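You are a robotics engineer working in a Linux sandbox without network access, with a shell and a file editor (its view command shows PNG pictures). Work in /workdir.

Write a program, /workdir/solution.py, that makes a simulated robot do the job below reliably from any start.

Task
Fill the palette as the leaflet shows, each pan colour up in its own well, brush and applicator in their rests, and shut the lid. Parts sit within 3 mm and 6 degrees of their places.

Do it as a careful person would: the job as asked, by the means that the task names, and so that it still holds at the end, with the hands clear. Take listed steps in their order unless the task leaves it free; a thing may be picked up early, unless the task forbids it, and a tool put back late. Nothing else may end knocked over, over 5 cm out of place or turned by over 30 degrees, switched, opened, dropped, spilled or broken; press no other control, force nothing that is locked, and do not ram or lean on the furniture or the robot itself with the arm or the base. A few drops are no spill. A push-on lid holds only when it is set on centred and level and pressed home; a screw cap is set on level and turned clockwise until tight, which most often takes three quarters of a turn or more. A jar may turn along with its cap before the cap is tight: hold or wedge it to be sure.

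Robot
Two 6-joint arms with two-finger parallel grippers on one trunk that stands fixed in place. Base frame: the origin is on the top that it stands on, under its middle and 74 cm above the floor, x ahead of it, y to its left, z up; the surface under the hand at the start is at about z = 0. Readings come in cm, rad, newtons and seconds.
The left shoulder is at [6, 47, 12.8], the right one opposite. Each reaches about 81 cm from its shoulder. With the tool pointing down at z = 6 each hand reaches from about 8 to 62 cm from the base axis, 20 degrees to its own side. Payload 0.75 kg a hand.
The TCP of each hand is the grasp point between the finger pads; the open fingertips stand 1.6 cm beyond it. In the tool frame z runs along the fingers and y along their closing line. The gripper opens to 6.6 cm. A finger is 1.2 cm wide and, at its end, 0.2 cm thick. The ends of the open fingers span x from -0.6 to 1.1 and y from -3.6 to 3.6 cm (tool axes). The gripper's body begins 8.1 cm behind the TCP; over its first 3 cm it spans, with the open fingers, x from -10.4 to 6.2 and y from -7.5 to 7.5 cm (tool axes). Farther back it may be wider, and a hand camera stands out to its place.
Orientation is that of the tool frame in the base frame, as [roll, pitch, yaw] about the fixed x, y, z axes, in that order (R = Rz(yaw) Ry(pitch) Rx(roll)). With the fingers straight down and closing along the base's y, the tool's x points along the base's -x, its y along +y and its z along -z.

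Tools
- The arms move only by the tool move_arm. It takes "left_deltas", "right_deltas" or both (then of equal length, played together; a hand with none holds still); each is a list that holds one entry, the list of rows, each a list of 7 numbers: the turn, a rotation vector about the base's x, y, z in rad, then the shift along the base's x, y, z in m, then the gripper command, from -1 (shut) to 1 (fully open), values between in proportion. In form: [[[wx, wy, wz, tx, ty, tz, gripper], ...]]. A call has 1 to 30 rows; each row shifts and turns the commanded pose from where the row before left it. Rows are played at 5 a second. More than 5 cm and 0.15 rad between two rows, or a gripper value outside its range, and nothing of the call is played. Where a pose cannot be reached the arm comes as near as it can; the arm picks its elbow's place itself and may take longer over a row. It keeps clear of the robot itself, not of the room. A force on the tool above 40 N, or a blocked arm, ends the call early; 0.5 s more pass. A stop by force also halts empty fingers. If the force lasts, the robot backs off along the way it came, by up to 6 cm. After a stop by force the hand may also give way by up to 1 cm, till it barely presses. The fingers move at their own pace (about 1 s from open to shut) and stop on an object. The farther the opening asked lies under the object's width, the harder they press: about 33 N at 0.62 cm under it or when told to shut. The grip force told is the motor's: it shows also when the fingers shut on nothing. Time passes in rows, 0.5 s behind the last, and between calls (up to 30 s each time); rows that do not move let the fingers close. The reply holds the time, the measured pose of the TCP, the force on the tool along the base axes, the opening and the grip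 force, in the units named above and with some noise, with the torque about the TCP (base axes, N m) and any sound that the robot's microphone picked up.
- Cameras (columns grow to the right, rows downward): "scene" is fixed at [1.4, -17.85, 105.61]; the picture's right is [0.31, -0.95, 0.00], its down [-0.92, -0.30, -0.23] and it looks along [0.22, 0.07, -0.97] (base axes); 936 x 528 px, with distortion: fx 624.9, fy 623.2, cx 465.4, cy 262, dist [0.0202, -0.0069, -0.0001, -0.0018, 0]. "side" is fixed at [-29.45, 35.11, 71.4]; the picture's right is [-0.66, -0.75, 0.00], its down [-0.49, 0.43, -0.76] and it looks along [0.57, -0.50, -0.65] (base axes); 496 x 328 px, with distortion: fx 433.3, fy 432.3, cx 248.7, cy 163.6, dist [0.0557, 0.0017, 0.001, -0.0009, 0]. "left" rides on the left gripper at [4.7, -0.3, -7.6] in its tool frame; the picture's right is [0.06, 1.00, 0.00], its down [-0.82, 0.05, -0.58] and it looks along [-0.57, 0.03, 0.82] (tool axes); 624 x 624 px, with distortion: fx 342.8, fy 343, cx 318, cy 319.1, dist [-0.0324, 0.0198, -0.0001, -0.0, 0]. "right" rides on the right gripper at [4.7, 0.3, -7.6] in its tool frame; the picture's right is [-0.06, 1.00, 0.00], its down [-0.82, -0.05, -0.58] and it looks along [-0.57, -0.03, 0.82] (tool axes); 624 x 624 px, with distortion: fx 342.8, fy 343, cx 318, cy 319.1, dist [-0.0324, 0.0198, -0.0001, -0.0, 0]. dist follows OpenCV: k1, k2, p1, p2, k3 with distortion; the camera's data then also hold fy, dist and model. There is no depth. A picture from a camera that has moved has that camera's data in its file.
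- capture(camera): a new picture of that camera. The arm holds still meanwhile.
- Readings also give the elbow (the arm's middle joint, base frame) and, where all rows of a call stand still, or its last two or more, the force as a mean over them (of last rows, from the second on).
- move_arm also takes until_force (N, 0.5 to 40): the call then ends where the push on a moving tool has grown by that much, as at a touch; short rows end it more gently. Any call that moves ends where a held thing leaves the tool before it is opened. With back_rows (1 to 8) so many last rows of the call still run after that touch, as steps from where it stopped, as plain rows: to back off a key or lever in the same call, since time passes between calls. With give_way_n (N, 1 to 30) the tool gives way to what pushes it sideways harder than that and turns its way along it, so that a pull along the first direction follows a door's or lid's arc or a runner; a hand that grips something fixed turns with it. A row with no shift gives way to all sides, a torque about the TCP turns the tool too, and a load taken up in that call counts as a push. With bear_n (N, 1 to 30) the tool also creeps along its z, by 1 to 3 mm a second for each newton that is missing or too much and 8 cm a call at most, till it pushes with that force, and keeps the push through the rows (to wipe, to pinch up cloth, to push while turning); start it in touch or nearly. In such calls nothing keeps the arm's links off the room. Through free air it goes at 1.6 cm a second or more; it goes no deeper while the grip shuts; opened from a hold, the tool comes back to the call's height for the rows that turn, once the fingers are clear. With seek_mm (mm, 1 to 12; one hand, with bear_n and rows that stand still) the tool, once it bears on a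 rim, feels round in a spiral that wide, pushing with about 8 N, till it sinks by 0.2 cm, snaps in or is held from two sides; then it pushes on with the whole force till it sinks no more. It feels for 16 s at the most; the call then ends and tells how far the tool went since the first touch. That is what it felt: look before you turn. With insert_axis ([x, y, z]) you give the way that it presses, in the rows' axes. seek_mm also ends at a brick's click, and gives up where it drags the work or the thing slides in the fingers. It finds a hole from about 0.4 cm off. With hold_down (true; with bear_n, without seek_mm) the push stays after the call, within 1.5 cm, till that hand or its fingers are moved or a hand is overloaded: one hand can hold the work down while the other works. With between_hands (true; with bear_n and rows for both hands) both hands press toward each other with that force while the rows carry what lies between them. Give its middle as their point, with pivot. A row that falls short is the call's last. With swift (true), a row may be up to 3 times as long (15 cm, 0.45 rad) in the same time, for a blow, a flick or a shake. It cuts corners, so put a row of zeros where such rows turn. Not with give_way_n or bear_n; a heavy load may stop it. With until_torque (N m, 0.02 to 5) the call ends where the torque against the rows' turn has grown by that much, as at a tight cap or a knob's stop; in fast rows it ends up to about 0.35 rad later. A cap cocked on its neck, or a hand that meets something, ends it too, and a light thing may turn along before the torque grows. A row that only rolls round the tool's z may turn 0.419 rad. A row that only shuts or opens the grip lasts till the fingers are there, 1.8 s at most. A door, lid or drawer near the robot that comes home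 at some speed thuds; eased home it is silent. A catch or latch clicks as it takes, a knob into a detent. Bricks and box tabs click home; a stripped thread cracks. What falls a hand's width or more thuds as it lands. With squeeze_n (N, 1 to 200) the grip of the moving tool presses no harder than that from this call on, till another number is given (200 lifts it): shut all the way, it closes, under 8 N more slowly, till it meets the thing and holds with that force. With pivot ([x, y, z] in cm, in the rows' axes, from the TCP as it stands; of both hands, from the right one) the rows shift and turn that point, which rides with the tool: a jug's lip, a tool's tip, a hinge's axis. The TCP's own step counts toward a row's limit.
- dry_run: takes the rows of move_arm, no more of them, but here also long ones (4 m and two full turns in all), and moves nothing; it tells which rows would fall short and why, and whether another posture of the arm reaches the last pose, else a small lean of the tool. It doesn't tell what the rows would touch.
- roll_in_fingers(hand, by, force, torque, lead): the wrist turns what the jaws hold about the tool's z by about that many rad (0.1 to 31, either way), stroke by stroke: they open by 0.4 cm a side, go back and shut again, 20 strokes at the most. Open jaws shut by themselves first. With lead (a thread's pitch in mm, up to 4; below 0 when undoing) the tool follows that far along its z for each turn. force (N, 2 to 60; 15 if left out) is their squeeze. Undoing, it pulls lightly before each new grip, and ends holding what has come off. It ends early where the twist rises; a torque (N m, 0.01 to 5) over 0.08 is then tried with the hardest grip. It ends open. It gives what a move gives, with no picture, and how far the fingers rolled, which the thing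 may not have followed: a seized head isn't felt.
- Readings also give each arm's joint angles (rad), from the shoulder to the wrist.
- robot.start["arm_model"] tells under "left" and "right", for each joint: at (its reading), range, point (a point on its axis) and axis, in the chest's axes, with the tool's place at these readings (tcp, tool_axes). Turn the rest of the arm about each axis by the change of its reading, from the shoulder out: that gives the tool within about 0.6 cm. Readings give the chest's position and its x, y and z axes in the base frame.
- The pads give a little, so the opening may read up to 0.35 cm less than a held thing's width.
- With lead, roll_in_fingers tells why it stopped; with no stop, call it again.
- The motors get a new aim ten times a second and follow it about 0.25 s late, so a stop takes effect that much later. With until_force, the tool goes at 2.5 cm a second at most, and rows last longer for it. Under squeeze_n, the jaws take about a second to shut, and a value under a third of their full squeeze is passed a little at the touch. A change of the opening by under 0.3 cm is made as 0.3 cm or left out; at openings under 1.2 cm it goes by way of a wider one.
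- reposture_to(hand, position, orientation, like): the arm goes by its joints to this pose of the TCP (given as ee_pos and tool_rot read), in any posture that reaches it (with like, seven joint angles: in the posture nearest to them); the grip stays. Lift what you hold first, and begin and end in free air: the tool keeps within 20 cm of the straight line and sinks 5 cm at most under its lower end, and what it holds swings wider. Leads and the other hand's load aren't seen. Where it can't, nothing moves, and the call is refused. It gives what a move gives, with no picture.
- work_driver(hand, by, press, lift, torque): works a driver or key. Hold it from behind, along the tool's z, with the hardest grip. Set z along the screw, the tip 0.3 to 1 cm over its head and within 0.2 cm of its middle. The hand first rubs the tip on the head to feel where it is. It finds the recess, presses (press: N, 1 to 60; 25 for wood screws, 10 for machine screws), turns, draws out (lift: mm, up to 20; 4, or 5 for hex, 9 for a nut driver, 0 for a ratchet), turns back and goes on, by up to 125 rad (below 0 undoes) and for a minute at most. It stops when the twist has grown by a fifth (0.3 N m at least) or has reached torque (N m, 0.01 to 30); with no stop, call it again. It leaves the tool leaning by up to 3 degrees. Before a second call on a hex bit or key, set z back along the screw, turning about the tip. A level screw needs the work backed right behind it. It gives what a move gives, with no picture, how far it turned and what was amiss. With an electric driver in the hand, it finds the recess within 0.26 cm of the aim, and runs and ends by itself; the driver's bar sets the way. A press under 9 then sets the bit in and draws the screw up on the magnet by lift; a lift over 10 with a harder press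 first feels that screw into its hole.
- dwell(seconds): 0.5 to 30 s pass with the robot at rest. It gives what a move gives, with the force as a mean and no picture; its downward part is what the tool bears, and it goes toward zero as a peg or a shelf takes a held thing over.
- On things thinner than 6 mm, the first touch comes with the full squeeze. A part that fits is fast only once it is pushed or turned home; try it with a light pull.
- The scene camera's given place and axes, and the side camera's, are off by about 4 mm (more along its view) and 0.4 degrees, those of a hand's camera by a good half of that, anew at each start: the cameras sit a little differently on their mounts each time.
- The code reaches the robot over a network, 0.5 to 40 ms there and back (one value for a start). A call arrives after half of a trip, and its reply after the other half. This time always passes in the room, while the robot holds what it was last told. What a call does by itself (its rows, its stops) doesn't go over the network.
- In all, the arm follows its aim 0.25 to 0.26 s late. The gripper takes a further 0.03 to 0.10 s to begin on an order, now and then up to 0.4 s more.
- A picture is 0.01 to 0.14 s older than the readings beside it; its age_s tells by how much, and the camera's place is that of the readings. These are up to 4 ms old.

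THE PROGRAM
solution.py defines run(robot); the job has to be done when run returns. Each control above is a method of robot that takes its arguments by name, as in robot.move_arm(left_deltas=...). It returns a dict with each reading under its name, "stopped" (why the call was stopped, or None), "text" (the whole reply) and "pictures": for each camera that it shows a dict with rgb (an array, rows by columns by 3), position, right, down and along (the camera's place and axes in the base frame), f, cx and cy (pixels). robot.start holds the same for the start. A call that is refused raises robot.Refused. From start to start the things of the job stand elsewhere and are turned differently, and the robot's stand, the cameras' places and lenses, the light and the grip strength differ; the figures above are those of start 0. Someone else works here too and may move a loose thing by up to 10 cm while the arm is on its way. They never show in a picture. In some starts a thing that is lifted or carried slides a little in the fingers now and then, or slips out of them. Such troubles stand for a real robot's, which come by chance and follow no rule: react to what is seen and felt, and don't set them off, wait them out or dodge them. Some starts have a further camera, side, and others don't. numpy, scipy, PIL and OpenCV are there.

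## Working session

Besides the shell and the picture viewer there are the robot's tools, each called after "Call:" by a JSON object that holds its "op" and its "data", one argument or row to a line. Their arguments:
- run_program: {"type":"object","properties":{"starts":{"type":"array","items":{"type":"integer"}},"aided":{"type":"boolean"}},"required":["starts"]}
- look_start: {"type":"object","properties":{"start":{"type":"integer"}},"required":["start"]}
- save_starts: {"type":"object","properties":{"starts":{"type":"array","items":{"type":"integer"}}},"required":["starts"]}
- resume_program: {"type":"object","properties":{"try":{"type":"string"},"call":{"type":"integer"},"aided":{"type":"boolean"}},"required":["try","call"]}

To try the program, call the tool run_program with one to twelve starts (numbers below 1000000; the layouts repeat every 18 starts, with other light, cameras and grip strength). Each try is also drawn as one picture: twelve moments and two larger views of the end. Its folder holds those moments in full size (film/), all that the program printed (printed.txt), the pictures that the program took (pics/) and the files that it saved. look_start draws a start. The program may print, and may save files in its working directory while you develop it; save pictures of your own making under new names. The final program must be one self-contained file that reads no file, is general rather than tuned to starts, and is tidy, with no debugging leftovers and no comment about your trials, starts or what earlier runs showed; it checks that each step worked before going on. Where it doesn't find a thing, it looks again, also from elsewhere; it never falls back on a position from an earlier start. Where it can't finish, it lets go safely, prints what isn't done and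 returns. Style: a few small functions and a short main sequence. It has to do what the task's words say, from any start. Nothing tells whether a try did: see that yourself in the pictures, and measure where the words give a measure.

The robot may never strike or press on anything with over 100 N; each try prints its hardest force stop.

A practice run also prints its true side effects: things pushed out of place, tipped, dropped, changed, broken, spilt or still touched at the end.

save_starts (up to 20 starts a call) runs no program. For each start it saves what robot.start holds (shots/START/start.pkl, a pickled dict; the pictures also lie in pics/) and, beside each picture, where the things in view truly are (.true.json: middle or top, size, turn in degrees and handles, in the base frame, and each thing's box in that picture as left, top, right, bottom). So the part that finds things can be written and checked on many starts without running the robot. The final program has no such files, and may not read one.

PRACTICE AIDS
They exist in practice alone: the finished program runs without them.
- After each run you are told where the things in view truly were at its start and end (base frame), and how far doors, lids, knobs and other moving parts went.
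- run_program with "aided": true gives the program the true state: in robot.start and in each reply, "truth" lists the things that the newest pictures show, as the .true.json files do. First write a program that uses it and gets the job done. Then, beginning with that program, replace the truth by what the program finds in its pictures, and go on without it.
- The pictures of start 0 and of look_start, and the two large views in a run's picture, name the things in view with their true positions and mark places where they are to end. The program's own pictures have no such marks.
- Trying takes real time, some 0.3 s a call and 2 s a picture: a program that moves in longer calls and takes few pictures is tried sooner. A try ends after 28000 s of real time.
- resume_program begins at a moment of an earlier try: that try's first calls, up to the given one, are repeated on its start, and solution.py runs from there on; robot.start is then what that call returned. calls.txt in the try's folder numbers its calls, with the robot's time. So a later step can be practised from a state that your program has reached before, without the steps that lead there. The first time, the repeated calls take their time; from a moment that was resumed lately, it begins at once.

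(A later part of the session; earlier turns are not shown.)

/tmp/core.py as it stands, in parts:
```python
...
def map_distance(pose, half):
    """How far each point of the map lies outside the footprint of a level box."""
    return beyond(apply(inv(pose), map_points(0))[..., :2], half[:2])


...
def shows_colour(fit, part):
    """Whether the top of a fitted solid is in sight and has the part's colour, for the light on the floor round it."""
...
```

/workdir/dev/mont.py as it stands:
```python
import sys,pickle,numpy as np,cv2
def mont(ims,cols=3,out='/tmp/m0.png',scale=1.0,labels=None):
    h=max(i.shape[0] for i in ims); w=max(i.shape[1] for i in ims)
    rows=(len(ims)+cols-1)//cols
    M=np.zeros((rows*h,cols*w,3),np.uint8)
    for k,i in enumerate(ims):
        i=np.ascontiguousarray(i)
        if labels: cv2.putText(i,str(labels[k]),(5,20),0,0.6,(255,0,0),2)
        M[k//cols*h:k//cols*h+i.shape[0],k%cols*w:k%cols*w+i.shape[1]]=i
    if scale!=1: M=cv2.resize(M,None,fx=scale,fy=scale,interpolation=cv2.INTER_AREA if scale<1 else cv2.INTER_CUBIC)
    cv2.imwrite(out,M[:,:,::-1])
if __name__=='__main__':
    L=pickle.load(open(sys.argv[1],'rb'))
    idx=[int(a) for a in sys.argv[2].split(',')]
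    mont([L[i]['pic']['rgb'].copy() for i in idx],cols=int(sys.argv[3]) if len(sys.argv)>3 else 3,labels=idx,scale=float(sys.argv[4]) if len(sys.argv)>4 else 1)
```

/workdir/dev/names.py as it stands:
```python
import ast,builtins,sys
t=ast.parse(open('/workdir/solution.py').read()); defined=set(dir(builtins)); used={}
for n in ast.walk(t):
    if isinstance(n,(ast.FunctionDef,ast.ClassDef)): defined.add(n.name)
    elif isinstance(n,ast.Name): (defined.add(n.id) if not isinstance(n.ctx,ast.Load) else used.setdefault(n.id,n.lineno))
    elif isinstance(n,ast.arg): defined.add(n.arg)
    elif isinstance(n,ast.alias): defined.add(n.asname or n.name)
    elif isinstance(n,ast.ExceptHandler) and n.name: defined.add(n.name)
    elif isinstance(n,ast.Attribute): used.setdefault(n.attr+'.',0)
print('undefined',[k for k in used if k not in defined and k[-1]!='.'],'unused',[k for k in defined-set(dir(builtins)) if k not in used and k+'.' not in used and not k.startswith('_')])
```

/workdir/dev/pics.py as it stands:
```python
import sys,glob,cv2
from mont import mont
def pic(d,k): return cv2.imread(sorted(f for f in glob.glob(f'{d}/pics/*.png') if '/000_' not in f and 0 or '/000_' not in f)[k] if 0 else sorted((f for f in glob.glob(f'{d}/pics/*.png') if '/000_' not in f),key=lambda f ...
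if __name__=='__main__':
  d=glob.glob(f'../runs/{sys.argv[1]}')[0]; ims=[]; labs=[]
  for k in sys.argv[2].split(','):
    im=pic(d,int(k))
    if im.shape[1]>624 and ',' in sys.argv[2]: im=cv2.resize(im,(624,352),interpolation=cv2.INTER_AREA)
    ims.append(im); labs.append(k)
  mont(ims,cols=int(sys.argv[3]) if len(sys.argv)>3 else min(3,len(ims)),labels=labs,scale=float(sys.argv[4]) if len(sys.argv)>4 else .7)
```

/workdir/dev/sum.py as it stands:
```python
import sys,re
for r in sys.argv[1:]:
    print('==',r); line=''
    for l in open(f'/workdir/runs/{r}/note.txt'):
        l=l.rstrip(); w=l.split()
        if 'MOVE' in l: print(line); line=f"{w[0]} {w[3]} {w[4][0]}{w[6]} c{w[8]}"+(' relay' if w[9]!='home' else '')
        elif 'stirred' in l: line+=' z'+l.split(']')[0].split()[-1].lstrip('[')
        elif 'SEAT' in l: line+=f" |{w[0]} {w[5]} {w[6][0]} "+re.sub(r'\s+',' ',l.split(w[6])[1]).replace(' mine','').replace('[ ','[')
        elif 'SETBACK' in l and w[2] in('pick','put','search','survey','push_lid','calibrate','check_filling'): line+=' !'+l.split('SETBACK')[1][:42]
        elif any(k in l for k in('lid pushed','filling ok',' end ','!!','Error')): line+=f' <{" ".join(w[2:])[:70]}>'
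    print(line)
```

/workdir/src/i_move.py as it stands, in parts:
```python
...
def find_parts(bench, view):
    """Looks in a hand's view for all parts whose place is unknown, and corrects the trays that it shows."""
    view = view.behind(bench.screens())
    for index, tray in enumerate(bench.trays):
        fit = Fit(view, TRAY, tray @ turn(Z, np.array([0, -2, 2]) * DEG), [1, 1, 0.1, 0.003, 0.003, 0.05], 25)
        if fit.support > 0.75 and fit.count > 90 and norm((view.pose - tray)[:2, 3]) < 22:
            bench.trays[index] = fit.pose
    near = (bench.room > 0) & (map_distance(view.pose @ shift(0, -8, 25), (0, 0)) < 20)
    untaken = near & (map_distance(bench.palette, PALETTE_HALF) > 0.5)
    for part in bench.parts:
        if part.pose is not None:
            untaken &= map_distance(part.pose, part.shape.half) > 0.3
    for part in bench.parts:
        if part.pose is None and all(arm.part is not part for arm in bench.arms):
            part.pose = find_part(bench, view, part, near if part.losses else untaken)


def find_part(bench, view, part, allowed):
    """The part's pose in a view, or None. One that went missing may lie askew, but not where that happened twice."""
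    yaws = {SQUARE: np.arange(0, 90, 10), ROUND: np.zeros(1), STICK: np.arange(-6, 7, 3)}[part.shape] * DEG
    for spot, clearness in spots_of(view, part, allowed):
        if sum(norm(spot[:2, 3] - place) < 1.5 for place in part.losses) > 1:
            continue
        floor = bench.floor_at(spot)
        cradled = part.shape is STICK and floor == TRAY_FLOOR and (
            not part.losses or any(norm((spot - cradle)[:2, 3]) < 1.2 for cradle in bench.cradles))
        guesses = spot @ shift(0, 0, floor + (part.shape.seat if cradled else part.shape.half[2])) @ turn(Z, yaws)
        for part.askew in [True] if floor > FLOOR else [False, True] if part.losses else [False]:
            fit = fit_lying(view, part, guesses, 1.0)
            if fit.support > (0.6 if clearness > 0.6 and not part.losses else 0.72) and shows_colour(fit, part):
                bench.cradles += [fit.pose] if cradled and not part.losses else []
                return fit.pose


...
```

```bash
cd /workdir; python - <<'E'
import re
p='src/i_move.py'; s=open(p).read()
s=s.replace("if fit.support > (0.6 if clearness > 0.6 and not part.losses else 0.72) and shows_colour(fit, part):","if fit.support > max(0.58, 1.25 - clearness - 0.02 * part.setbacks) and shows_colour(fit, part):")
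s=s.replace("near = (bench.room > 0) & (map_distance(view.pose","near = (bench.room > 1) & (map_distance(view.pose")
open(p,'w').write(s)
E
dev/build; python dev/names.py
```

```text
1570 solution.py
undefined [] unused []
```

Call:
{"op": "run_program", "data": {
  "starts": [8,14,16,17,12,13,11,3],
  "aided": true
}}

```text
start 8: the program ran to its end; ended at 868 s after 474 calls; force stops 0; side effects: none; picture: runs/024_start8/film.png
truly, at the start (base frame, cm): cream colour palette middle [29.6, -14.3, 1.2], turned 7.0 degrees; square colour pan middle [35.5, -37.7, 1.1], turned 87.0 degrees; square colour pan middle [30.4, 10.0, 1.1], turned -89.0 degrees; square colour pan middle [43.7, -39.2, 1.1], turned -115.0 degrees; square colour pan middle [30.2, 22.4, 1.1], turned -89.0 degrees; square colour pan middle [39.4, 10.1, 1.1], turned -89.0 degrees; square colour pan middle [36.8, -45.2, 1.1], turned -18.0 degrees; square colour pan middle [31.0, -38.3, 1.1], turned -90.0 degrees; square colour pan middle [39.2, 22.5, 1.1], turned -89.0 degrees; square colour pan middle [30.3, 16.2, 1.1], turned -89.0 degrees; square colour pan middle [40.0, -50.7, 1.1], turned -90.0 degrees; round blusher pan middle [31.0, -50.7, 1.1], turned -90.0 degrees; round blusher pan middle [39.3, 16.3, 1.1], turned -89.0 degrees; lip brush middle [24.1, -44.5, 1.4], turned -90.0 degrees; sponge applicator middle [23.3, 16.1, 1.4], turned -89.0 degrees; palette lid middle [28.1, -2.2, 7.7], turned to 118.7 degrees (shut 0.0, open 120.0)
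truly, at the end (base frame, cm): cream colour palette middle [29.4, -15.4, 1.2], turned 7.0 degrees; square colour pan middle [16.9, -12.4, 1.7], turned -83.0 degrees; square colour pan middle [21.5, -11.8, 1.7], turned -173.0 degrees; square colour pan middle [26.0, -11.3, 1.7], turned 7.0 degrees; square colour pan middle [30.6, -10.7, 1.7], turned -173.0 degrees; square colour pan middle [35.2, -10.1, 1.7], turned -173.0 degrees; square colour pan middle [17.5, -17.2, 1.7], turned 7.0 degrees; square colour pan middle [22.0, -16.6, 1.7], turned 7.0 degrees; square colour pan middle [26.6, -16.0, 1.7], turned 97.0 degrees; square colour pan middle [31.2, -15.4, 1.7], turned -83.0 degrees; square colour pan middle [35.8, -14.9, 1.7], turned -173.0 degrees; round blusher pan middle [40.4, -9.4, 1.7], turned 145.0 degrees; round blusher pan middle [41.1, -14.6, 1.7], turned 165.0 degrees; lip brush middle [23.0, -21.2, 2.0], turned -173.0 degrees; sponge applicator middle [36.8, -19.5, 2.0], turned -173.0 degrees; folded pyjama top middle [32.5, 42.2, 3.1], turned -90.0 degrees
truly, parts that move: palette lid turns from 0 (shut) to 120 (open) degrees: 118.7 at the start, -0 to 120 on the way, -0 at the end
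the grey does not sit in its place

start 14: the program ran to its end; ended at 779 s after 402 calls; force stops 0; side effects: none; picture: runs/024_start14/film.png
truly, at the start (base frame, cm): cream colour palette middle [26.9, -8.9, 1.2], turned -174.0 degrees; square colour pan middle [30.5, -44.6, 1.1], turned -89.0 degrees; square colour pan middle [30.7, 9.5, 1.1], turned -88.0 degrees; square colour pan middle [37.4, -37.6, 1.1], turned -6.0 degrees; square colour pan middle [30.2, 21.9, 1.1], turned -88.0 degrees; square colour pan middle [39.7, 9.9, 1.1], turned -88.0 degrees; square colour pan middle [36.0, -45.2, 1.1], turned 167.0 degrees; square colour pan middle [32.0, -39.5, 1.1], turned -113.0 degrees; square colour pan middle [39.2, 22.3, 1.1], turned -88.0 degrees; square colour pan middle [30.4, 15.7, 1.1], turned -88.0 degrees; square colour pan middle [39.6, -50.7, 1.1], turned -89.0 degrees; round blusher pan middle [30.6, -50.8, 1.1], turned -89.0 degrees; round blusher pan middle [39.4, 16.1, 1.1], turned -88.0 degrees; lip brush middle [23.5, -44.7, 1.4], turned -89.0 degrees; sponge applicator middle [23.5, 15.4, 1.4], turned -88.0 degrees; left pan tray middle [32.9, 15.8, 0.9], turned -88.0 degrees
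truly, at the end (base frame, cm): cream colour palette middle [26.1, -9.6, 1.2], turned -173.0 degrees; square colour pan middle [38.5, -12.6, 1.7], turned 7.0 degrees; square colour pan middle [34.0, -13.1, 1.7], turned 97.0 degrees; square colour pan middle [29.4, -13.7, 1.7], turned -173.0 degrees; square colour pan middle [24.8, -14.2, 1.7], turned 97.0 degrees; square colour pan middle [20.3, -14.8, 1.7], turned -83.0 degrees; square colour pan middle [38.0, -7.8, 1.7], turned -173.0 degrees; square colour pan middle [33.4, -8.4, 1.7], turned 97.0 degrees; square colour pan middle [28.8, -8.9, 1.7], turned 97.0 degrees; square colour pan middle [24.3, -9.5, 1.7], turned 7.0 degrees; square colour pan middle [19.7, -10.0, 1.7], turned -83.0 degrees; round blusher pan middle [15.0, -15.5, 1.7], turned -55.0 degrees; round blusher pan middle [14.4, -10.2, 1.7], turned 97.0 degrees; lip brush middle [32.4, -3.8, 2.0], turned 7.0 degrees; sponge applicator middle [18.6, -5.5, 2.0], turned 7.0 degrees; folded pyjama top middle [32.5, 42.2, 3.1], turned -90.0 degrees
truly, parts that move: palette lid turns from 0 (shut) to 120 (open) degrees: 118.7 at the start, -0 to 120 on the way, -0 at the end
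the grey does not sit in its place
the fingers missed the grey
no way was found to take the applicator to its place
no way was found to take the applicator to its place
no way was found to take the applicator to its place
no way was found to take the applicator to its place

start 16: the program ran to its end; ended at 659 s after 356 calls; force stops 0; side effects: none; picture: runs/024_start16/film.png
truly, at the start (base frame, cm): cream colour palette middle [27.3, -11.2, 1.2], turned -167.0 degrees; square colour pan middle [31.4, -45.3, 1.1], turned -90.0 degrees; square colour pan middle [31.8, 7.9, 1.1], turned -83.0 degrees; square colour pan middle [40.4, -39.1, 1.1], turned -90.0 degrees; square colour pan middle [30.2, 20.2, 1.1], turned -83.0 degrees; square colour pan middle [40.7, 9.0, 1.1], turned -83.0 degrees; square colour pan middle [40.4, -45.3, 1.1], turned -90.0 degrees; square colour pan middle [24.0, -28.9, 0.7], turned 73.0 degrees; square colour pan middle [39.2, 21.3, 1.1], turned -83.0 degrees; square colour pan middle [31.0, 14.0, 1.1], turned -83.0 degrees; square colour pan middle [40.3, -51.5, 1.1], turned -90.0 degrees; round blusher pan middle [31.3, -51.5, 1.1], turned -90.0 degrees; round blusher pan middle [39.9, 15.1, 1.1], turned -83.0 degrees; lip brush middle [24.4, -45.2, 1.4], turned -90.0 degrees; sponge applicator middle [24.1, 13.2, 1.4], turned -83.0 degrees; left pan tray middle [33.5, 14.3, 0.9], turned -83.0 degrees
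truly, at the end (base frame, cm): cream colour palette middle [26.9, -11.1, 1.2], turned -168.0 degrees; square colour pan middle [39.6, -12.9, 1.7], turned 12.0 degrees; square colour pan middle [35.1, -13.9, 1.7], turned 102.0 degrees; square colour pan middle [30.6, -14.9, 1.7], turned 102.0 degrees; square colour pan middle [26.1, -15.8, 1.7], turned -168.0 degrees; square colour pan middle [21.6, -16.8, 1.7], turned 102.0 degrees; square colour pan middle [38.6, -8.2, 1.7], turned 12.0 degrees; square colour pan middle [34.1, -9.2, 1.7], turned -78.0 degrees; square colour pan middle [29.6, -10.1, 1.7], turned 102.0 degrees; square colour pan middle [25.1, -11.1, 1.7], turned 12.0 degrees; square colour pan middle [20.6, -12.1, 1.7], turned -78.0 degrees; round blusher pan middle [16.4, -18.0, 1.7], turned -52.0 degrees; round blusher pan middle [15.3, -12.8, 1.7], turned -176.0 degrees; lip brush middle [32.8, -4.7, 2.0], turned -168.0 degrees; sponge applicator middle [18.9, -7.7, 2.0], turned 12.0 degrees; folded pyjama top middle [32.5, 42.2, 3.1], turned -90.0 degrees
truly, parts that move: palette lid turns from 0 (shut) to 120 (open) degrees: 118.7 at the start, -0 to 120 on the way, -0 at the end

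start 17: the program ran to its end; ended at 763 s after 418 calls; force stops 0; side effects: none; picture: runs/024_start17/film.png
truly, at the start (base frame, cm): cream colour palette middle [27.8, -21.3, 1.2], turned 10.0 degrees; square colour pan middle [31.0, -44.5, 1.1], turned -90.0 degrees; square colour pan middle [30.5, 9.1, 1.1], turned -87.0 degrees; square colour pan middle [36.4, -41.9, 1.1], turned -114.0 degrees; square colour pan middle [29.7, 21.5, 1.1], turned -87.0 degrees; square colour pan middle [39.5, 9.6, 1.1], turned -87.0 degrees; square colour pan middle [43.6, -43.9, 1.1], turned -18.0 degrees; square colour pan middle [28.2, -37.4, 1.1], turned -144.0 degrees; square colour pan middle [38.7, 22.0, 1.1], turned -87.0 degrees; square colour pan middle [30.1, 15.3, 1.1], turned -87.0 degrees; square colour pan middle [40.0, -50.7, 1.1], turned -90.0 degrees; round blusher pan middle [31.0, -50.7, 1.1], turned -90.0 degrees; round blusher pan middle [39.1, 15.8, 1.1], turned -87.0 degrees; lip brush middle [24.1, -44.5, 1.4], turned -90.0 degrees; sponge applicator middle [23.2, 14.9, 1.4], turned -87.0 degrees; folded pyjama top middle [32.5, 42.2, 3.1], turned -90.0 degrees
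truly, at the end (base frame, cm): cream colour palette middle [27.9, -21.0, 1.2], turned 11.0 degrees; square colour pan middle [15.3, -18.9, 1.7], turned -169.0 degrees; square colour pan middle [19.8, -18.0, 1.7], turned 11.0 degrees; square colour pan middle [24.3, -17.2, 1.7], turned 11.0 degrees; square colour pan middle [28.8, -16.3, 1.7], turned 101.0 degrees; square colour pan middle [33.3, -15.4, 1.7], turned -79.0 degrees; square colour pan middle [16.2, -23.6, 1.7], turned -79.0 degrees; square colour pan middle [20.7, -22.7, 1.7], turned -169.0 degrees; square colour pan middle [25.2, -21.9, 1.7], turned -169.0 degrees; square colour pan middle [29.8, -21.0, 1.7], turned -79.0 degrees; square colour pan middle [34.2, -20.1, 1.7], turned 101.0 degrees; round blusher pan middle [38.6, -14.2, 1.7], turned 149.0 degrees; round blusher pan middle [39.6, -19.5, 1.7], turned 41.0 degrees; lip brush middle [22.1, -27.2, 2.0], turned -169.0 degrees; sponge applicator middle [35.8, -24.6, 2.0], turned -169.0 degrees; folded pyjama top middle [32.5, 42.2, 3.1], turned -90.0 degrees
truly, parts that move: palette lid turns from 0 (shut) to 120 (open) degrees: 118.7 at the start, -0 to 120 on the way, -0 at the end
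the blue was no longer where it had been

start 12: the program ran to its end; ended at 865 s after 455 calls; force stops 0; side effects: none; picture: runs/024_start12/film.png
truly, at the start (base frame, cm): cream colour palette middle [35.1, -14.6, 1.2], turned -86.0 degrees; square colour pan middle [19.9, -28.3, 0.7], turned 0.0 degrees; square colour pan middle [29.9, 9.5, 1.1], turned -98.0 degrees; square colour pan middle [40.0, -38.3, 1.1], turned -90.0 degrees; square colour pan middle [31.7, 21.8, 1.1], turned -98.0 degrees; square colour pan middle [38.8, 8.2, 1.1], turned -98.0 degrees; square colour pan middle [36.4, -44.9, 1.1], turned -79.0 degrees; square colour pan middle [28.3, -37.4, 1.1], turned 98.0 degrees; square colour pan middle [40.6, 20.5, 1.1], turned -98.0 degrees; square colour pan middle [30.8, 15.7, 1.1], turned -98.0 degrees; square colour pan middle [40.0, -50.7, 1.1], turned -90.0 degrees; round blusher pan middle [31.0, -50.7, 1.1], turned -90.0 degrees; round blusher pan middle [39.7, 14.4, 1.1], turned -98.0 degrees; lip brush middle [24.1, -44.5, 1.4], turned -90.0 degrees; sponge applicator middle [24.0, 16.7, 1.4], turned -98.0 degrees; left pan tray middle [33.3, 15.3, 0.9], turned -98.0 degrees
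truly, at the end (base frame, cm): cream colour palette middle [33.9, -14.6, 1.2], turned -89.0 degrees; square colour pan middle [38.2, -2.5, 1.7], turned 91.0 degrees; square colour pan middle [38.3, -7.1, 1.7], turned -179.0 degrees; square colour pan middle [38.4, -11.7, 1.7], turned 1.0 degrees; square colour pan middle [38.5, -16.3, 1.7], turned 1.0 degrees; square colour pan middle [38.5, -20.9, 1.7], turned -89.0 degrees; square colour pan middle [33.4, -2.6, 1.7], turned -179.0 degrees; square colour pan middle [33.5, -7.2, 1.7], turned -179.0 degrees; square colour pan middle [33.6, -11.8, 1.7], turned 91.0 degrees; square colour pan middle [33.7, -16.4, 1.7], turned -179.0 degrees; square colour pan middle [33.7, -21.0, 1.7], turned 1.0 degrees; round blusher pan middle [38.7, -26.2, 1.7], turned 30.0 degrees; round blusher pan middle [33.4, -26.3, 1.7], turned -59.0 degrees; lip brush middle [28.8, -7.6, 2.0], turned -89.0 degrees; sponge applicator middle [29.0, -21.8, 2.0], turned -89.0 degrees; folded pyjama top middle [32.5, 42.2, 3.1], turned -90.0 degrees
truly, parts that move: palette lid turns from 0 (shut) to 120 (open) degrees: 118.4 at the start, -0 to 120 on the way, -0 at the end
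no longer in place: ['cream']

start 13: the program ran to its end; ended at 650 s after 361 calls; force stops 0; side effects: none; picture: runs/024_start13/film.png
truly, at the start (base frame, cm): cream colour palette middle [28.8, -8.4, 1.2], turned 166.0 degrees; square colour pan middle [36.6, -29.8, 0.7], turned -11.0 degrees; square colour pan middle [31.0, 8.3, 1.1], turned -90.0 degrees; square colour pan middle [31.3, -30.8, 0.7], turned -68.0 degrees; square colour pan middle [31.0, 20.7, 1.1], turned -90.0 degrees; square colour pan middle [40.0, 8.3, 1.1], turned -90.0 degrees; square colour pan middle [36.4, -40.2, 1.1], turned 113.0 degrees; square colour pan middle [29.6, -44.4, 1.1], turned 92.0 degrees; square colour pan middle [40.0, 20.7, 1.1], turned -90.0 degrees; square colour pan middle [31.0, 14.5, 1.1], turned -90.0 degrees; square colour pan middle [40.0, -51.0, 1.1], turned -90.0 degrees; round blusher pan middle [31.0, -51.0, 1.1], turned -90.0 degrees; round blusher pan middle [40.0, 14.5, 1.1], turned -90.0 degrees; lip brush middle [24.0, -44.8, 1.4], turned -90.0 degrees; sponge applicator middle [24.1, 14.5, 1.4], turned -90.0 degrees; right pan tray middle [33.4, -44.8, 0.9], turned -90.0 degrees
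truly, at the end (base frame, cm): cream colour palette middle [29.1, -7.9, 1.2], turned 166.0 degrees; square colour pan middle [39.7, -15.1, 1.7], turned 166.0 degrees; square colour pan middle [35.2, -14.0, 1.7], turned 76.0 degrees; square colour pan middle [30.7, -13.0, 1.7], turned 76.0 degrees; square colour pan middle [26.3, -11.9, 1.7], turned 76.0 degrees; square colour pan middle [21.8, -10.8, 1.7], turned 76.0 degrees; square colour pan middle [40.9, -10.5, 1.7], turned -104.0 degrees; square colour pan middle [36.3, -9.4, 1.7], turned 76.0 degrees; square colour pan middle [31.9, -8.3, 1.7], turned 76.0 degrees; square colour pan middle [27.5, -7.2, 1.7], turned -14.0 degrees; square colour pan middle [23.0, -6.1, 1.7], turned -104.0 degrees; round blusher pan middle [16.7, -9.6, 1.7], turned -102.0 degrees; round blusher pan middle [17.9, -4.5, 1.7], turned 120.0 degrees; lip brush middle [37.2, -4.8, 2.0], turned -14.0 degrees; sponge applicator middle [23.5, -1.4, 2.0], turned -14.0 degrees; folded pyjama top middle [32.5, 42.2, 3.1], turned -90.0 degrees
truly, parts that move: palette lid turns from 0 (shut) to 120 (open) degrees: 118.7 at the start, -0 to 120 on the way, -0 at the end

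start 11: the program ran to its end; ended at 683 s after 362 calls; force stops 0; side effects: none; picture: runs/024_start11/film.png
truly, at the start (base frame, cm): cream colour palette middle [25.7, -7.0, 1.2], turned 168.0 degrees; square colour pan middle [34.0, -34.1, 1.1], turned -15.0 degrees; square colour pan middle [31.5, 14.3, 1.1], turned -88.0 degrees; square colour pan middle [41.9, -23.9, 0.7], turned 163.0 degrees; square colour pan middle [31.0, 26.7, 1.1], turned -88.0 degrees; square colour pan middle [40.4, 14.7, 1.1], turned -88.0 degrees; square colour pan middle [44.0, -33.0, 1.1], turned 133.0 degrees; square colour pan middle [28.4, -32.4, 1.1], turned 47.0 degrees; square colour pan middle [40.0, 27.1, 1.1], turned -88.0 degrees; square colour pan middle [31.2, 20.5, 1.1], turned -88.0 degrees; square colour pan middle [40.0, -45.7, 1.1], turned -90.0 degrees; round blusher pan middle [31.0, -45.7, 1.1], turned -90.0 degrees; round blusher pan middle [40.2, 20.9, 1.1], turned -88.0 degrees; lip brush middle [24.1, -39.5, 1.4], turned -90.0 degrees; sponge applicator middle [24.3, 20.2, 1.4], turned -88.0 degrees; palette lid middle [23.1, -19.0, 7.7], turned to 118.7 degrees (shut 0.0, open 120.0)
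truly, at the end (base frame, cm): cream colour palette middle [25.9, -6.7, 1.2], turned 167.0 degrees; square colour pan middle [36.6, -13.7, 1.7], turned 167.0 degrees; square colour pan middle [32.1, -12.7, 1.7], turned 78.0 degrees; square colour pan middle [27.6, -11.7, 1.7], turned -12.0 degrees; square colour pan middle [23.1, -10.7, 1.7], turned 77.0 degrees; square colour pan middle [18.6, -9.8, 1.7], turned 77.0 degrees; square colour pan middle [37.6, -9.0, 1.7], turned -102.0 degrees; square colour pan middle [33.1, -8.1, 1.7], turned -102.0 degrees; square colour pan middle [28.7, -7.1, 1.7], turned 167.0 degrees; square colour pan middle [24.2, -6.1, 1.7], turned -13.0 degrees; square colour pan middle [19.7, -5.1, 1.7], turned 77.0 degrees; round blusher pan middle [13.4, -8.7, 1.7], turned -86.0 degrees; round blusher pan middle [14.6, -3.5, 1.7], turned 112.0 degrees; lip brush middle [33.9, -3.4, 2.0], turned 167.0 degrees; sponge applicator middle [20.2, -0.4, 2.0], turned -13.0 degrees; folded pyjama top middle [32.5, 47.2, 3.1], turned -90.0 degrees
truly, parts that move: palette lid turns from 0 (shut) to 120 (open) degrees: 118.7 at the start, 0.5 to 120 on the way, 0.5 at the end
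the grey was no longer where it had been

start 3: the program ran to its end; ended at 858 s after 462 calls; force stops 0; side effects: none; picture: runs/024_start3/film.png
truly, at the start (base frame, cm): cream colour palette middle [26.2, -10.1, 1.2], turned 14.0 degrees; square colour pan middle [37.2, -44.5, 1.1], turned -70.0 degrees; square colour pan middle [30.4, 8.6, 1.1], turned -92.0 degrees; square colour pan middle [20.1, -29.2, 0.7], turned 126.0 degrees; square colour pan middle [30.8, 21.0, 1.1], turned -92.0 degrees; square colour pan middle [39.4, 8.2, 1.1], turned -92.0 degrees; square colour pan middle [30.3, -39.5, 1.1], turned 105.0 degrees; square colour pan middle [38.3, -35.9, 1.1], turned -91.0 degrees; square colour pan middle [39.8, 20.6, 1.1], turned -92.0 degrees; square colour pan middle [30.6, 14.8, 1.1], turned -92.0 degrees; square colour pan middle [40.0, -50.7, 1.1], turned -90.0 degrees; round blusher pan middle [31.0, -50.7, 1.1], turned -90.0 degrees; round blusher pan middle [39.6, 14.4, 1.1], turned -92.0 degrees; lip brush middle [24.1, -44.5, 1.4], turned -90.0 degrees; sponge applicator middle [23.7, 15.0, 1.4], turned -92.0 degrees; palette lid middle [23.4, 1.8, 7.7], turned to 118.7 degrees (shut 0.0, open 120.0)
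truly, at the end (base frame, cm): cream colour palette middle [26.4, -10.3, 1.2], turned 11.0 degrees; square colour pan middle [13.8, -8.2, 1.7], turned 101.0 degrees; square colour pan middle [18.3, -7.3, 1.7], turned 101.0 degrees; square colour pan middle [22.8, -6.5, 1.7], turned 11.0 degrees; square colour pan middle [27.3, -5.6, 1.7], turned 101.0 degrees; square colour pan middle [31.8, -4.7, 1.7], turned -169.0 degrees; square colour pan middle [14.7, -12.9, 1.7], turned 11.0 degrees; square colour pan middle [19.3, -12.0, 1.7], turned 11.0 degrees; square colour pan middle [23.7, -11.2, 1.7], turned 101.0 degrees; square colour pan middle [28.3, -10.3, 1.7], turned -79.0 degrees; square colour pan middle [32.8, -9.4, 1.7], turned 11.0 degrees; round blusher pan middle [37.1, -3.6, 1.7], turned 132.0 degrees; round blusher pan middle [38.0, -8.8, 1.7], turned -34.0 degrees; lip brush middle [20.4, -16.6, 2.0], turned -169.0 degrees; sponge applicator middle [34.4, -13.9, 2.0], turned -169.0 degrees; folded pyjama top middle [32.5, 42.2, 3.1], turned -90.0 degrees
truly, parts that move: palette lid turns from 0 (shut) to 120 (open) degrees: 118.7 at the start, -0 to 120 on the way, -0 at the end
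the orange does not sit in its place
```

```bash
cd /workdir; for s in 8 14 16 17 12 13 11 3; do echo "== $s"; grep -n -B6 "lid pushed 0" runs/024_start$s/note.txt | grep -E "!!|reach err|lid pushed" | cut -c1-200; done
```

```text
== 8
260-p106   858s       reach err [-0.09  0.06 -0.16] F [-0.3, 0.6, 2.2]
261-p106   862s       reach err [-0.12 -0.    0.37] F [-3.9, -4.6, 15.5]
262:p106   864s lid pushed 0 3.1717128711829834
== 14
235-p102   767s       reach err [-0.03 -0.18 -0.1 ] F [0.8, 1.2, 2.6]
236-p102   772s       reach err [ 0.02 -0.13  0.29] F [-3.6, -8.3, 5.5]
237:p102   774s lid pushed 0 3.0930174997760442
== 16
201-p83   648s       reach err [ 0.09  0.01 -0.01] F [0.4, 1.3, 2.3]
202-p83   652s       reach err [0.05 0.02 0.27] F [1.1, 3.0, 10.7]
203:p83   654s lid pushed 0 3.065598770295545
== 17
234-p98   753s       reach err [ 0.25 -0.01 -0.31] F [0.4, 1.9, 2.7]
235-p98   756s       reach err [0.24 0.01 0.25] F [-1.8, -4.2, 18.3]
236:p98   758s lid pushed 0 3.0561083210685647
== 12
248-p105   851s       reach err [ 0.01 -0.4  -0.19] F [1.1, 0.3, 2.9]
249-p105   856s       reach err [ 0.18 -0.03  0.58] F [-5.0, -9.1, 11.5]
250:p105   858s lid pushed 0 3.385778238214181
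== 13
206-p86   640s       reach err [ 0.03 -0.08 -0.14] F [0.0, -0.2, 1.5]
207-p86   644s       reach err [ 0.01 -0.11  0.38] F [-0.5, -3.2, 9.2]
208:p86   646s lid pushed 0 3.1808335192278365
== 11
206-p86   671s       reach err [ 0.05 -0.15  0.05] F [0.6, -1.1, 1.7]
207-p86   676s       reach err [0.1  0.21 0.41] F [0.2, 1.0, 3.0]
208:p86   678s lid pushed 0 3.200563518978322
== 3
255-p103   848s       reach err [-0.12  0.    0.01] F [0.1, 0.8, 1.7]
256-p103   852s       reach err [-0.11 -0.01  0.39] F [-3.6, -4.2, 10.5]
257:p103   854s lid pushed 0 3.1936409440258906
```

```bash
cd /workdir; python dev/sum.py 024_start14 024_start12 | sed -E 's/\[[^]]*\] true/true/' | cut -c1-190
```

```text
== 024_start14

p14 cream r-10 c1.6 z-0.07 |p19 0.93/27 T  true [0.01 0.05 -0. ] tilt 0 yaw -1 h -0.07
p19 gold r-20 c2.4 z-0.05 |p24 1.00/36 T  true [-0.07 -0.02 -0. ] tilt 0 yaw 0 h -0.05
p24 brown r-10 c1.8 z-0.03 |p29 0.97/28 T  true [-0.03 -0.17 -0. ] tilt 0 yaw 0 h -0.03
p29 green l20 c3.2 z-0.05 |p34 1.00/38 T  true [-0.1 0.04 -0. ] tilt 0 yaw 0 h -0.05
p34 blue l20 c3.0 z-0.01 |p39 1.00/38 T  true [-0.08 0.04 -0. ] tilt 0 yaw 0 h -0.01
p39 black r0 c1.2 z-0.11 |p44 0.69/29 T  true [-0.08 -0.13 -0. ] tilt 0 yaw 0 h -0.11
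p44 purple r0 c1.2 z-0.05 |p49 0.76/22 T  true [-0.05 -0.03 -0. ] tilt 0 yaw 0 h -0.05
p49 red l10 c2.0 z0.02 |p54 1.00/38 T  true [-0.03 -0.03 -0. ] tilt 0 yaw 0 h 0.02
p54 teal l10 c1.6 z-0.01 |p59 0.97/37 T  true [-0.02 -0.07 -0. ] tilt 0 yaw -1 h -0.01
p59 grey r0 c1.4 z-0.07 |p64 0.93/27 F  true [-0. -0.15 -0. ] tilt 0 yaw 0 h -0.07 ! the grey does not sit in its place
p65 grey r0 c1.8 ! the fingers missed the grey
p69 grey r0 c1.6 z-0.11 |p74 0.86/34 T  true [-0. -0.15 -0. ] tilt 0 yaw 0 h -0.11
p74 pink r-10 c1.9 z-0.06 |p79 1.00/42 T  true [-0.05 -0.07 -0. ] tilt 0 yaw 29 h -0.06
p79 orange l-10 c1.9 z0.01 |p84 0.91/42 T  true [-0. -0.16 -0. ] tilt 0 yaw 0 h 0.01
p84 brush r0 c2.3 z-0.05 |p89 0.80/87 T  true [0.09 -0.09 -0.05] tilt 9 yaw -1 h -0.04
p89 applicator l-40 cinf
p90 applicator l-40 cinf
p91 applicator l-40 cinf
p92 applicator l-40 cinf
p95 applicator l0 c4.6 z-0.03 |p100 0.77/84 T  true [-0.01 -0.08 -0.05] tilt 9 yaw 0 h -0.03 <filling ok> <lid pushed 0 3.0930174997760442> <end real 1035s>
== 024_start12

p13 cream r-10 c1.1 z-0.1 |p18 1.00/29 T  true [-0.11 0.03 -0. ] tilt 0 yaw 0 h -0.10
p18 gold r-10 c2.2 z-0.04 |p23 1.00/29 T  true [-0.1 0. -0. ] tilt 0 yaw 0 h -0.03
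p23 brown r-10 c1.9 z-0.07 |p28 0.97/28 T  true [-0.09 -0.02 -0. ] tilt 0 yaw 0 h -0.07
p28 green l0 c5.0 relay
p31 green r-10 c1.3 z-0.04 |p36 1.00/29 T  true [0.02 -0.05 -0. ] tilt 0 yaw 0 h -0.04
p36 blue l0 c5.1 relay
p39 blue r-10 c1.4 z-0.04 |p44 0.97/28 T  true [0.04 -0.06 -0. ] tilt 0 yaw 1 h -0.04
p44 black r0 c1.1 z-0.11 |p49 0.59/25 T  true [0.07 -0.06 -0. ] tilt 0 yaw 0 h -0.11
p49 purple r0 c1.8 z0.05 |p54 1.00/38 T  true [-0.02 -0.12 -0. ] tilt 0 yaw 0 h 0.05
p54 red l-20 c3.2 z0.01 |p59 1.00/36 T  true [-0.02 -0.13 -0. ] tilt 0 yaw 0 h 0.01
p59 teal r-30 c4.5 z-0.18 |p64 1.00/36 T  true [-0.11 -0.07 -0. ] tilt 0 yaw 0 h -0.19
p64 grey r0 c1.3 z-0.11 |p69 1.00/31 T  true [-0.01 -0.11 -0. ] tilt 0 yaw 0 h -0.11
p69 pink r-10 c1.7 z0.1 z0.11 z0.05 |p76 1.00/42 T  true [-0.02 -0.08 -0. ] tilt 0 yaw 29 h 0.05
p76 orange l0 c4.2 relay
p79 orange r0 c1.0 z-0.01 |p84 1.00/38 T  true [0.09 -0.04 -0. ] tilt 0 yaw 30 h -0.01
p84 brush r0 c1.9 z-0.05 |p89 0.79/86 T  true [-0.04 -0.08 -0.05] tilt 27 yaw 0 h -0.05
p89 applicator r30 c4.5 z-0.02 |p94 0.78/78 T  true [0.17 -0.02 -0.05] tilt 9 yaw 0 h -0.03 ! no longer in place: ['cream']
p99 cream r-10 c2.4 z-0.04 |p104 1.00/29 T  true [-0.02 -0.02 -0. ] tilt 0 yaw 0 h -0.04 <filling ok> <lid pushed 0 3.385778238214181> <end real 1128s>
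```

```bash
cd /workdir; python dev/sum.py 024_start8 024_start3 024_start17 024_start11 024_start13 024_start16| sed -E 's/\[[^]]*\] true/true/' | cut -c1-190 | grep -E "==|!| F |relay| z.* z" ; grep -n "SEAT grey" runs/024_start14/note.txt runs/024_start8/note.txt; grep -n "SEAT orange" runs/024_start3/note.txt;  sed -n '/MOVE applicator/,$p' runs/024_start14/note.txt | head -30 | cut -c1-200; grep -n found runs/024_start14/note.txt
```

```text
== 024_start8
p15 gold l-10 c8.8 relay
p28 green l0 c7.6 relay
p31 green r20 c3.8 z0.12 z0.1 |p37 1.00/38 T  true [-0.06 -0.03 -0. ] tilt 0 yaw 0 h 0.10
p37 blue l-10 c8.4 relay
p60 teal l0 c6.3 relay
p68 grey r0 c1.4 z-0.11 |p73 0.93/27 F  true [0.01 -0.06 -0. ] tilt 0 yaw 0 h -0.11 ! the grey does not sit in its place
p84 orange l0 c5.8 relay
p87 orange r10 c2.2 z0.16 z0.18 z0.19 |p94 1.00/45 T  true [0.01 -0.06 -0. ] tilt 0 yaw -22 h 0.14
== 024_start3
p40 teal l-10 c6.9 relay
p58 orange l-20 c3.8 z0.29 z0.45 z0.33 |p65 1.00/56 F  true [-0.02 0.03 -0. ] tilt 0 yaw -37 h 0.34 ! the orange does not sit in its place
p71 gold l-40 c13.2 relay
p74 gold l0 c2.9 z0.11 z0.04 |p80 1.00/29 T  true [0.02 -0.04 -0. ] tilt 0 yaw 0 h 0.04
p85 applicator l-10 c9.3 relay
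p93 blue l-20 c11.9 relay
== 024_start17
p26 green l0 c6.0 relay
p34 blue l0 c5.9 relay ! the blue was no longer where it had been
p53 red l0 c6.0 relay
p61 teal r30 c5.1 z0.11 z-0.02 |p67 0.66/26 T  true [0.08 -0.04 -0. ] tilt 0 yaw 0 h -0.01
p77 orange l0 c5.0 relay
p80 orange r0 c1.4 z0.12 z0.09 |p86 0.95/36 T  true [0.07 -0.19 -0. ] tilt 0 yaw 30 h 0.07
== 024_start11
p51 grey r0 c1.4 ! the grey was no longer where it had been
== 024_start13
p11 cream r-30 c10.9 relay
== 024_start16
runs/024_start14/note.txt:146:p64   479s    SEAT grey sup 0.93/27 False mine [-0.38 -0.01 -0.02] true [-0.   -0.15 -0.  ] tilt 0 yaw 0 h -0.07
runs/024_start14/note.txt:169:p74   550s    SEAT grey sup 0.86/34 True mine [-0.03 -0.   -0.06] true [-0.   -0.15 -0.  ] tilt 0 yaw 0 h -0.11
runs/024_start8/note.txt:174:p73   588s    SEAT grey sup 0.93/27 False mine [-0.35 -0.02  0.03] true [ 0.01 -0.06 -0.  ] tilt 0 yaw 0 h -0.11
runs/024_start8/note.txt:189:p79   636s    SEAT grey sup 0.93/36 True mine [-0.05 -0.01  0.05] true [ 0.   -0.16 -0.  ] tilt 0 yaw 0 h -0.09
157:p65   497s    SEAT orange sup 1.00/56 False mine [-0.05 -0.03 -0.06] true [-0.02  0.03 -0.  ] tilt 0 yaw -37 h 0.34
172:p71   541s    SEAT orange sup 0.95/36 True mine [-0.02 -0.01 -0.03] true [-0.01 -0.07 -0.  ] tilt 0 yaw 44 h -0.02
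p89   666s MOVE applicator left tilt -40 cost inf home 0.0s
p90   674s survey palette [25.2 -9.3] -173 lid 119
p90   674s MOVE applicator left tilt -40 cost inf home 0.0s
p91   674s survey palette [25.2 -9.3] -173 lid 119
p91   674s MOVE applicator left tilt -40 cost inf home 0.0s
p92   674s survey palette [25.2 -9.3] -173 lid 119
p92   674s MOVE applicator left tilt -40 cost inf home 0.0s
p93   674s survey palette [25.2 -9.3] -173 lid 119
p94   701s found []
p95   706s found ['applicator']
p95   706s MOVE applicator left tilt 0 cost 4.6 home 0.0s
p96   711s    sight sup 0.75/83 [-0.69  0.33 -0.06]
p97   713s    sight sup 0.75/83 [-0.69  0.28 -0.03]
p97   716s       reach err [ 0.02  0.04 -0.1 ] F [0.0, -0.9, 2.0]
p97   716s       crept [0.08] F [0.6, -1.3, 2.6] shortfall [0.04 0.4  1.78 1.88 0.58 1.89]
p98   723s    load sup 0.77/76 [0.38 0.01 1.34] pitch 0.2 gap 0.8
p98   723s    palette sup 0.97/132 [-0.15 -0.1   0.16 -0.09  0.07 -0.16] mine [ 0.06 -0.14  7.7 ] true [ 0.07 -0.29  7.75] tilt 12 yaw 0
p99   726s    load sup 0.81/81 [0.38 0.02 1.33] pitch 0.3 gap 0.8
p99   726s    palette sup 0.84/67 [ 0.09  0.03 -0.02  0.01 -0.05 -0.02] mine [-0.02 -0.1   1.36] true [-0.02 -0.18  1.45] tilt 12 yaw 0
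p99   734s       circled [-0.12 -0.16 -0.03] F [1.5, -10.3, -0.7]
p99   734s       stirred [-0.12 -0.16 -0.03] F [1.3, -8.0, 1.4]
p100   738s    palette sup 0.93/111 [-0.01  0.04 -0.03  0.02  0.01  0.19]
p100   738s    SEAT applicator sup 0.77/84 True mine [-0.02  0.02 -0.01] true [-0.01 -0.08 -0.05] tilt 9 yaw 0 h -0.03
p101   748s    palette sup 0.99/376 [ 0.04  0.14 -0.02 -0.11 -0.28  0.25]
p102   752s    palette sup 0.99/396 [ 0.08 -0.05 -0.08  0.34  0.13  0.04]
p102   752s filling ok
p102   767s       reach err [-0.03 -0.18 -0.1 ] F [0.8, 1.2, 2.6]
p102   772s       reach err [ 0.02 -0.13  0.29] F [-3.6, -8.3, 5.5]
p102   774s lid pushed 0 3.0930174997760442
p103   779s survey palette [25.17 -9.37] -173 lid 0
10:p8    59s found ['cream', 'brown', 'black', 'purple', 'grey', 'pink', 'brush']
11:p9    67s found ['cream', 'gold', 'brown', 'blue', 'black', 'purple', 'red', 'teal', 'grey', 'pink', 'orange', 'brush']
12:p10    71s found ['cream', 'gold', 'brown', 'green', 'blue', 'black', 'purple', 'red', 'teal', 'grey', 'pink', 'orange', 'brush']
13:p11    75s found ['cream', 'gold', 'brown', 'green', 'blue', 'black', 'purple', 'red', 'teal', 'grey', 'pink', 'orange', 'brush']
14:p12    80s found ['cream', 'gold', 'brown', 'green', 'blue', 'black', 'purple', 'red', 'teal', 'grey', 'pink', 'orange', 'brush']
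15:p13    89s found ['cream', 'gold', 'brown', 'green', 'blue', 'black', 'purple', 'red', 'teal', 'grey', 'pink', 'orange', 'brush']
16:p14   100s found ['cream', 'gold', 'brown', 'green', 'blue', 'black', 'purple', 'red', 'teal', 'grey', 'pink', 'orange', 'brush', 'applicator']
156:p69   522s found ['grey', 'pink', 'orange', 'brush', 'applicator']
217:p94   701s found []
218:p95   706s found ['applicator']
```

```bash
cd /workdir; cat dev/fits.py; cat dev/t17.py; cat dev/pd
```

```text
from data import *
from pics import pic
from mont import mont
EDGES=dict(square_up=SQUARE.upper_edges,round_up=ROUND.upper_edges,stick_up=STICK.upper_edges,palette=PALETTE,tray=TRAY,square=SQUARE.edges,round=ROUND.edges,stick=STICK.edges)
def load(name):
    d=glob.glob(f'../runs/{name}')[0]; return d,pickle.load(open(d+'/log.pkl','rb'))
def view_of(d,r): return View(dict(r['lens'],rgb=pic(d,r['pic'])),r['cam'],r['blockers'],r['white'])
def refit(d,r,**k):
    a=dict(guesses=r['guesses'],slack=r['slack'],reach=r['reach'],dark=r['dark'])|k
    return Fit(view_of(d,r),EDGES[r['kind']],**a)
if __name__=='__main__':
    d,L=load(sys.argv[1]); ims=[]; labs=[]
    for k in map(int,sys.argv[2].split(',')):
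        im=pic(d,k); lab=str(k)
        for r in L:
            if r.get('pic')==k and r['kind'] in EDGES:
                f=refit(d,r); draw(f,im); lab+=f' {f.support:.2f}'
        ims.append(im[:420,60:564] if len(sys.argv)<5 else im); labs.append(lab)
    mont(ims,cols=int(sys.argv[3]),labels=labs,scale=.9 if len(sys.argv)<5 else float(sys.argv[4]))
from fits import *
ims=[];labs=[]
for a in sys.argv[1:]:
    run,ks=a.split(':'); d,L=load(run)
    for k in map(int,ks.split(',')):
        im=pic(d,k); big=cv2.resize(im,None,fx=1.6,fy=1.6,interpolation=cv2.INTER_CUBIC)
        for r in L:
            if r.get('pic')==k and r['kind'] in EDGES and r['kind'] not in('palette','tray') and os.environ.get('D'): draw(refit(d,r),big,k=1.6)
        ims.append(big[250:610,320:690]); labs.append(run[9:]+':'+str(k))
mont(ims,cols=4,labels=labs,scale=1)
#!/bin/bash
cd /workdir/dev; OMP_NUM_THREADS=1 OPENBLAS_NUM_THREADS=1 PYTHONPATH=/workdir/dev:$PYTHONPATH python "$@"
```

```bash
cd /workdir; sed -n '/MOVE orange/,/SEAT orange/p' runs/024_start3/note.txt | cut -c1-200 | head -24;  sed -n '/MOVE orange right/,/SEAT orange/p' runs/024_start8/note.txt | cut -c1-200 | head -24; grep -n -A6 "MOVE grey" runs/024_start11/note.txt | head -20 | cut -c1-200;  grep -n -A6 "MOVE blue" runs/024_start17/note.txt | head -20 | cut -c1-200
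```

```text
p58   434s MOVE orange left tilt -20 cost 3.8 home 0.1s
p59   442s    sight sup 1.00/56 [-0.47  0.13 -0.08]
p60   444s    sight sup 1.00/56 [-0.51  0.04 -0.2 ]
p60   446s       reach err [-0.03 -0.   -0.01] F [0.5, -0.5, 2.5]
p60   447s       crept [-0.01] F [0.3, -0.2, 2.8] shortfall [ 6.14 -1.36  7.14 -4.14 -3.43  9.07]
p61   461s    load sup 0.88/49 [0.38 0.01 1.81] pitch -20.2 gap 3.61
p61   461s    palette sup 0.96/226 [ 0.02 -0.22  0.08  0.34 -0.39  0.02] mine [-1.23  1.61  6.48] true [-1.18  1.5   6.6 ] tilt 1 yaw -33
p62   463s    load sup 1.00/56 [0.38 0.01 1.82] pitch -20.3 gap 3.61
p62   463s    palette sup 0.96/171 [-0.09 -0.07 -0.02  0.11  0.09 -0.01] mine [0.15 0.05 1.48] true [ 0.22 -0.12  1.6 ] tilt 1 yaw -34
p62   470s       circled [ 0.01 -0.22  0.17] F [-5.0, 11.9, -0.3]
p62   472s       stirred [ 0.09 -0.34  0.29] F [5.1, -11.3, 1.3]
p63   473s    load sup 0.88/49 [0.38 0.02 1.81] pitch -20.4 gap 3.61
p63   473s    palette sup 0.96/159 [ 0.04 -0.07  0.04  0.08  0.04 -0.15] mine [-0.06 -0.06  1.62] true [-0.   -0.18  1.8 ] tilt 1 yaw -34
p63   481s       circled [ 0.05 -0.14  0.46] F [-6.4, 11.1, 1.6]
p63   482s       stirred [ 0.11 -0.23  0.45] F [-4.8, 9.1, 6.1]
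p64   484s    load sup 0.95/53 [0.39 0.02 1.79] pitch -20.6 gap 3.61
p64   484s    palette sup 0.95/148 [ 0.01 -0.19  0.02  0.   -0.02 -0.8 ] mine [-0.01  0.28  1.71] true [0.05 0.22 1.9 ] tilt 0 yaw -34
p64   492s       circled [ 0.08 -0.37  0.3 ] F [6.4, -14.7, 0.4]
p64   494s       stirred [ 0.04 -0.31  0.33] F [-1.4, -0.3, 0.3]
p65   497s    palette sup 0.99/214 [ 0.01 -0.13 -0.02 -0.03 -0.08 -0.41]
p65   497s    SEAT orange sup 1.00/56 False mine [-0.05 -0.03 -0.06] true [-0.02  0.03 -0.  ] tilt 0 yaw -37 h 0.34
p66   505s MOVE orange right tilt 0 cost 1.5 home 0.1s
p67   515s    sight sup 0.95/38 [-0.5   0.25 -0.06]
p68   517s    sight sup 0.93/52 [-0.54  0.47 -0.11]
p87   710s MOVE orange right tilt 10 cost 2.2 home 0.1s
p88   720s    sight sup 0.98/67 [-1.58  0.15 -0.12]
p89   722s    sight sup 1.00/74 [-1.62  0.22 -0.21]
p89   724s       reach err [-0.1  -0.1  -0.05] F [0.7, -0.5, 1.5]
p89   725s       crept [0.05] F [0.1, 0.8, 3.2] shortfall [ 1.94  3.52 -4.18 -0.31  2.14  6.57]
p90   733s    load sup 1.00/73 [ 0.12 -0.01  1.53] pitch 9.9 gap 3.65
p90   733s    palette sup 0.94/152 [-0.01  0.12  0.01  0.57  0.53 -0.66] mine [ 0.55 -0.56  7.57] true [ 0.63 -0.74  7.5 ] tilt 0 yaw -22
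p91   735s    load sup 0.97/73 [ 0.12 -0.01  1.52] pitch 10.2 gap 3.65
p91   735s    palette sup 0.88/82 [ 0.02  0.09  0.1  -0.04 -0.04 -0.03] mine [-0.07 -0.07  1.33] true [-0.01 -0.26  1.4 ] tilt 1 yaw -23
p91   743s       circled [0.08 0.03 0.19] F [5.2, 4.2, -0.1]
p91   745s       stirred [0.08 0.03 0.16] F [0.9, -0.6, 9.0]
p92   746s    load sup 0.98/72 [ 0.12 -0.01  1.51] pitch 11.0 gap 3.62
p92   746s    palette sup 0.93/87 [ 0.07 -0.07  0.03 -0.05  0.02 -0.04] mine [0.01 0.   1.5 ] true [ 0.1  -0.17  1.6 ] tilt 0 yaw -23
p92   754s       circled [0.13 0.08 0.2 ] F [-6.6, -3.4, 1.1]
p92   755s       stirred [0.13 0.1  0.18] F [3.0, 1.5, 10.7]
p93   757s    load sup 0.98/72 [ 0.12 -0.01  1.5 ] pitch 11.1 gap 3.62
p93   757s    palette sup 0.91/87 [ 0.22  0.01 -0.01 -0.02  0.03  0.32] mine [-0.23 -0.13  1.57] true [-0.11 -0.25  1.6 ] tilt 1 yaw -23
p93   765s       circled [0.04 0.08 0.2 ] F [-7.5, -5.8, 4.2]
p93   766s       stirred [0.04 0.09 0.19] F [-1.2, -1.2, 9.6]
p94   770s    palette sup 0.94/84 [ 0.05 -0.03  0.04 -0.06 -0.08  0.05]
p94   770s    SEAT orange sup 1.00/45 True mine [-0.   -0.03 -0.03] true [ 0.01 -0.06 -0.  ] tilt 0 yaw -22 h 0.14
118:p51   388s MOVE grey right tilt 0 cost 1.4 home 0.0s
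119-p52   395s    sight sup 0.86/38 [-0.74 -0.14  0.03]
120-p53   397s    sight_part SETBACK the grey was no longer where it had been
121-p53   397s    pick SETBACK the grey was no longer where it had been
122-p54   400s survey palette [25.26 -7.18] 167 lid 119
123-p55   408s found ['brown', 'grey', 'pink', 'orange', 'brush', 'applicator']
124:p55   408s MOVE grey right tilt -10 cost 1.5 home 0.0s
125-p56   412s    sight sup 1.00/44 [-0.67  0.04  0.13]
126-p57   414s    sight sup 0.98/43 [-0.65 -0.    0.06]
127-p57   416s       reach err [-0.06  0.01 -0.09] F [1.2, 1.0, 1.5]
128-p57   417s       crept [0.06] F [-0.1, 0.9, 2.1] shortfall [-0.49 -1.16  2.36  1.07 -0.38  2.04]
129-p58   427s    load sup 0.95/42 [ 0.12 -0.03  1.91] pitch -9.7 gap 2.91
130-p58   427s    palette sup 0.97/484 [ 0.04 -0.11 -0.07  0.48  0.13  0.12] mine [-0.28 -0.74  7.12] true [-0.27 -0.73  7.3 ] tilt 1 yaw -1
73:p34   257s MOVE blue left tilt 0 cost 5.9 [16.  6.] 2.8s
74-p35   267s    sight sup 0.91/40 [-0.11 -0.41 -0.1 ]
75-p36   270s    sight_part SETBACK the blue was no longer where it had been
76-p36   270s    pick SETBACK the blue was no longer where it had been
77-p37   274s survey palette [ 27.34 -21.31] 12 lid 119
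78-p38   282s found ['blue', 'black', 'purple', 'red', 'teal', 'grey', 'pink', 'orange', 'brush', 'applicator']
79:p38   282s MOVE blue right tilt 20 cost 3.1 home 0.1s
80-p39   292s    sight sup 1.00/53 [-0.69  0.04 -0.17]
81-p40   294s    sight sup 1.00/48 [-0.69  0.11 -0.15]
82-p40   296s       reach err [ 0.07 -0.11 -0.32] F [-3.6, -9.4, -0.9]
83-p40   297s       crept [0.2] F [-3.7, -5.7, 0.6] shortfall [  1.06   2.72 -11.22   1.3    9.44   1.99]
84-p41   304s    load sup 0.95/51 [ 0.76 -0.02  2.03] pitch 19.2 gap 2.92
85-p41   304s    palette sup 0.95/396 [-0.13 -0.12 -0.04  0.23  0.63 -0.02] mine [ 0.07 -1.92  7.6 ] true [ 0.08 -2.12  7.7 ] tilt 1 yaw 0
```

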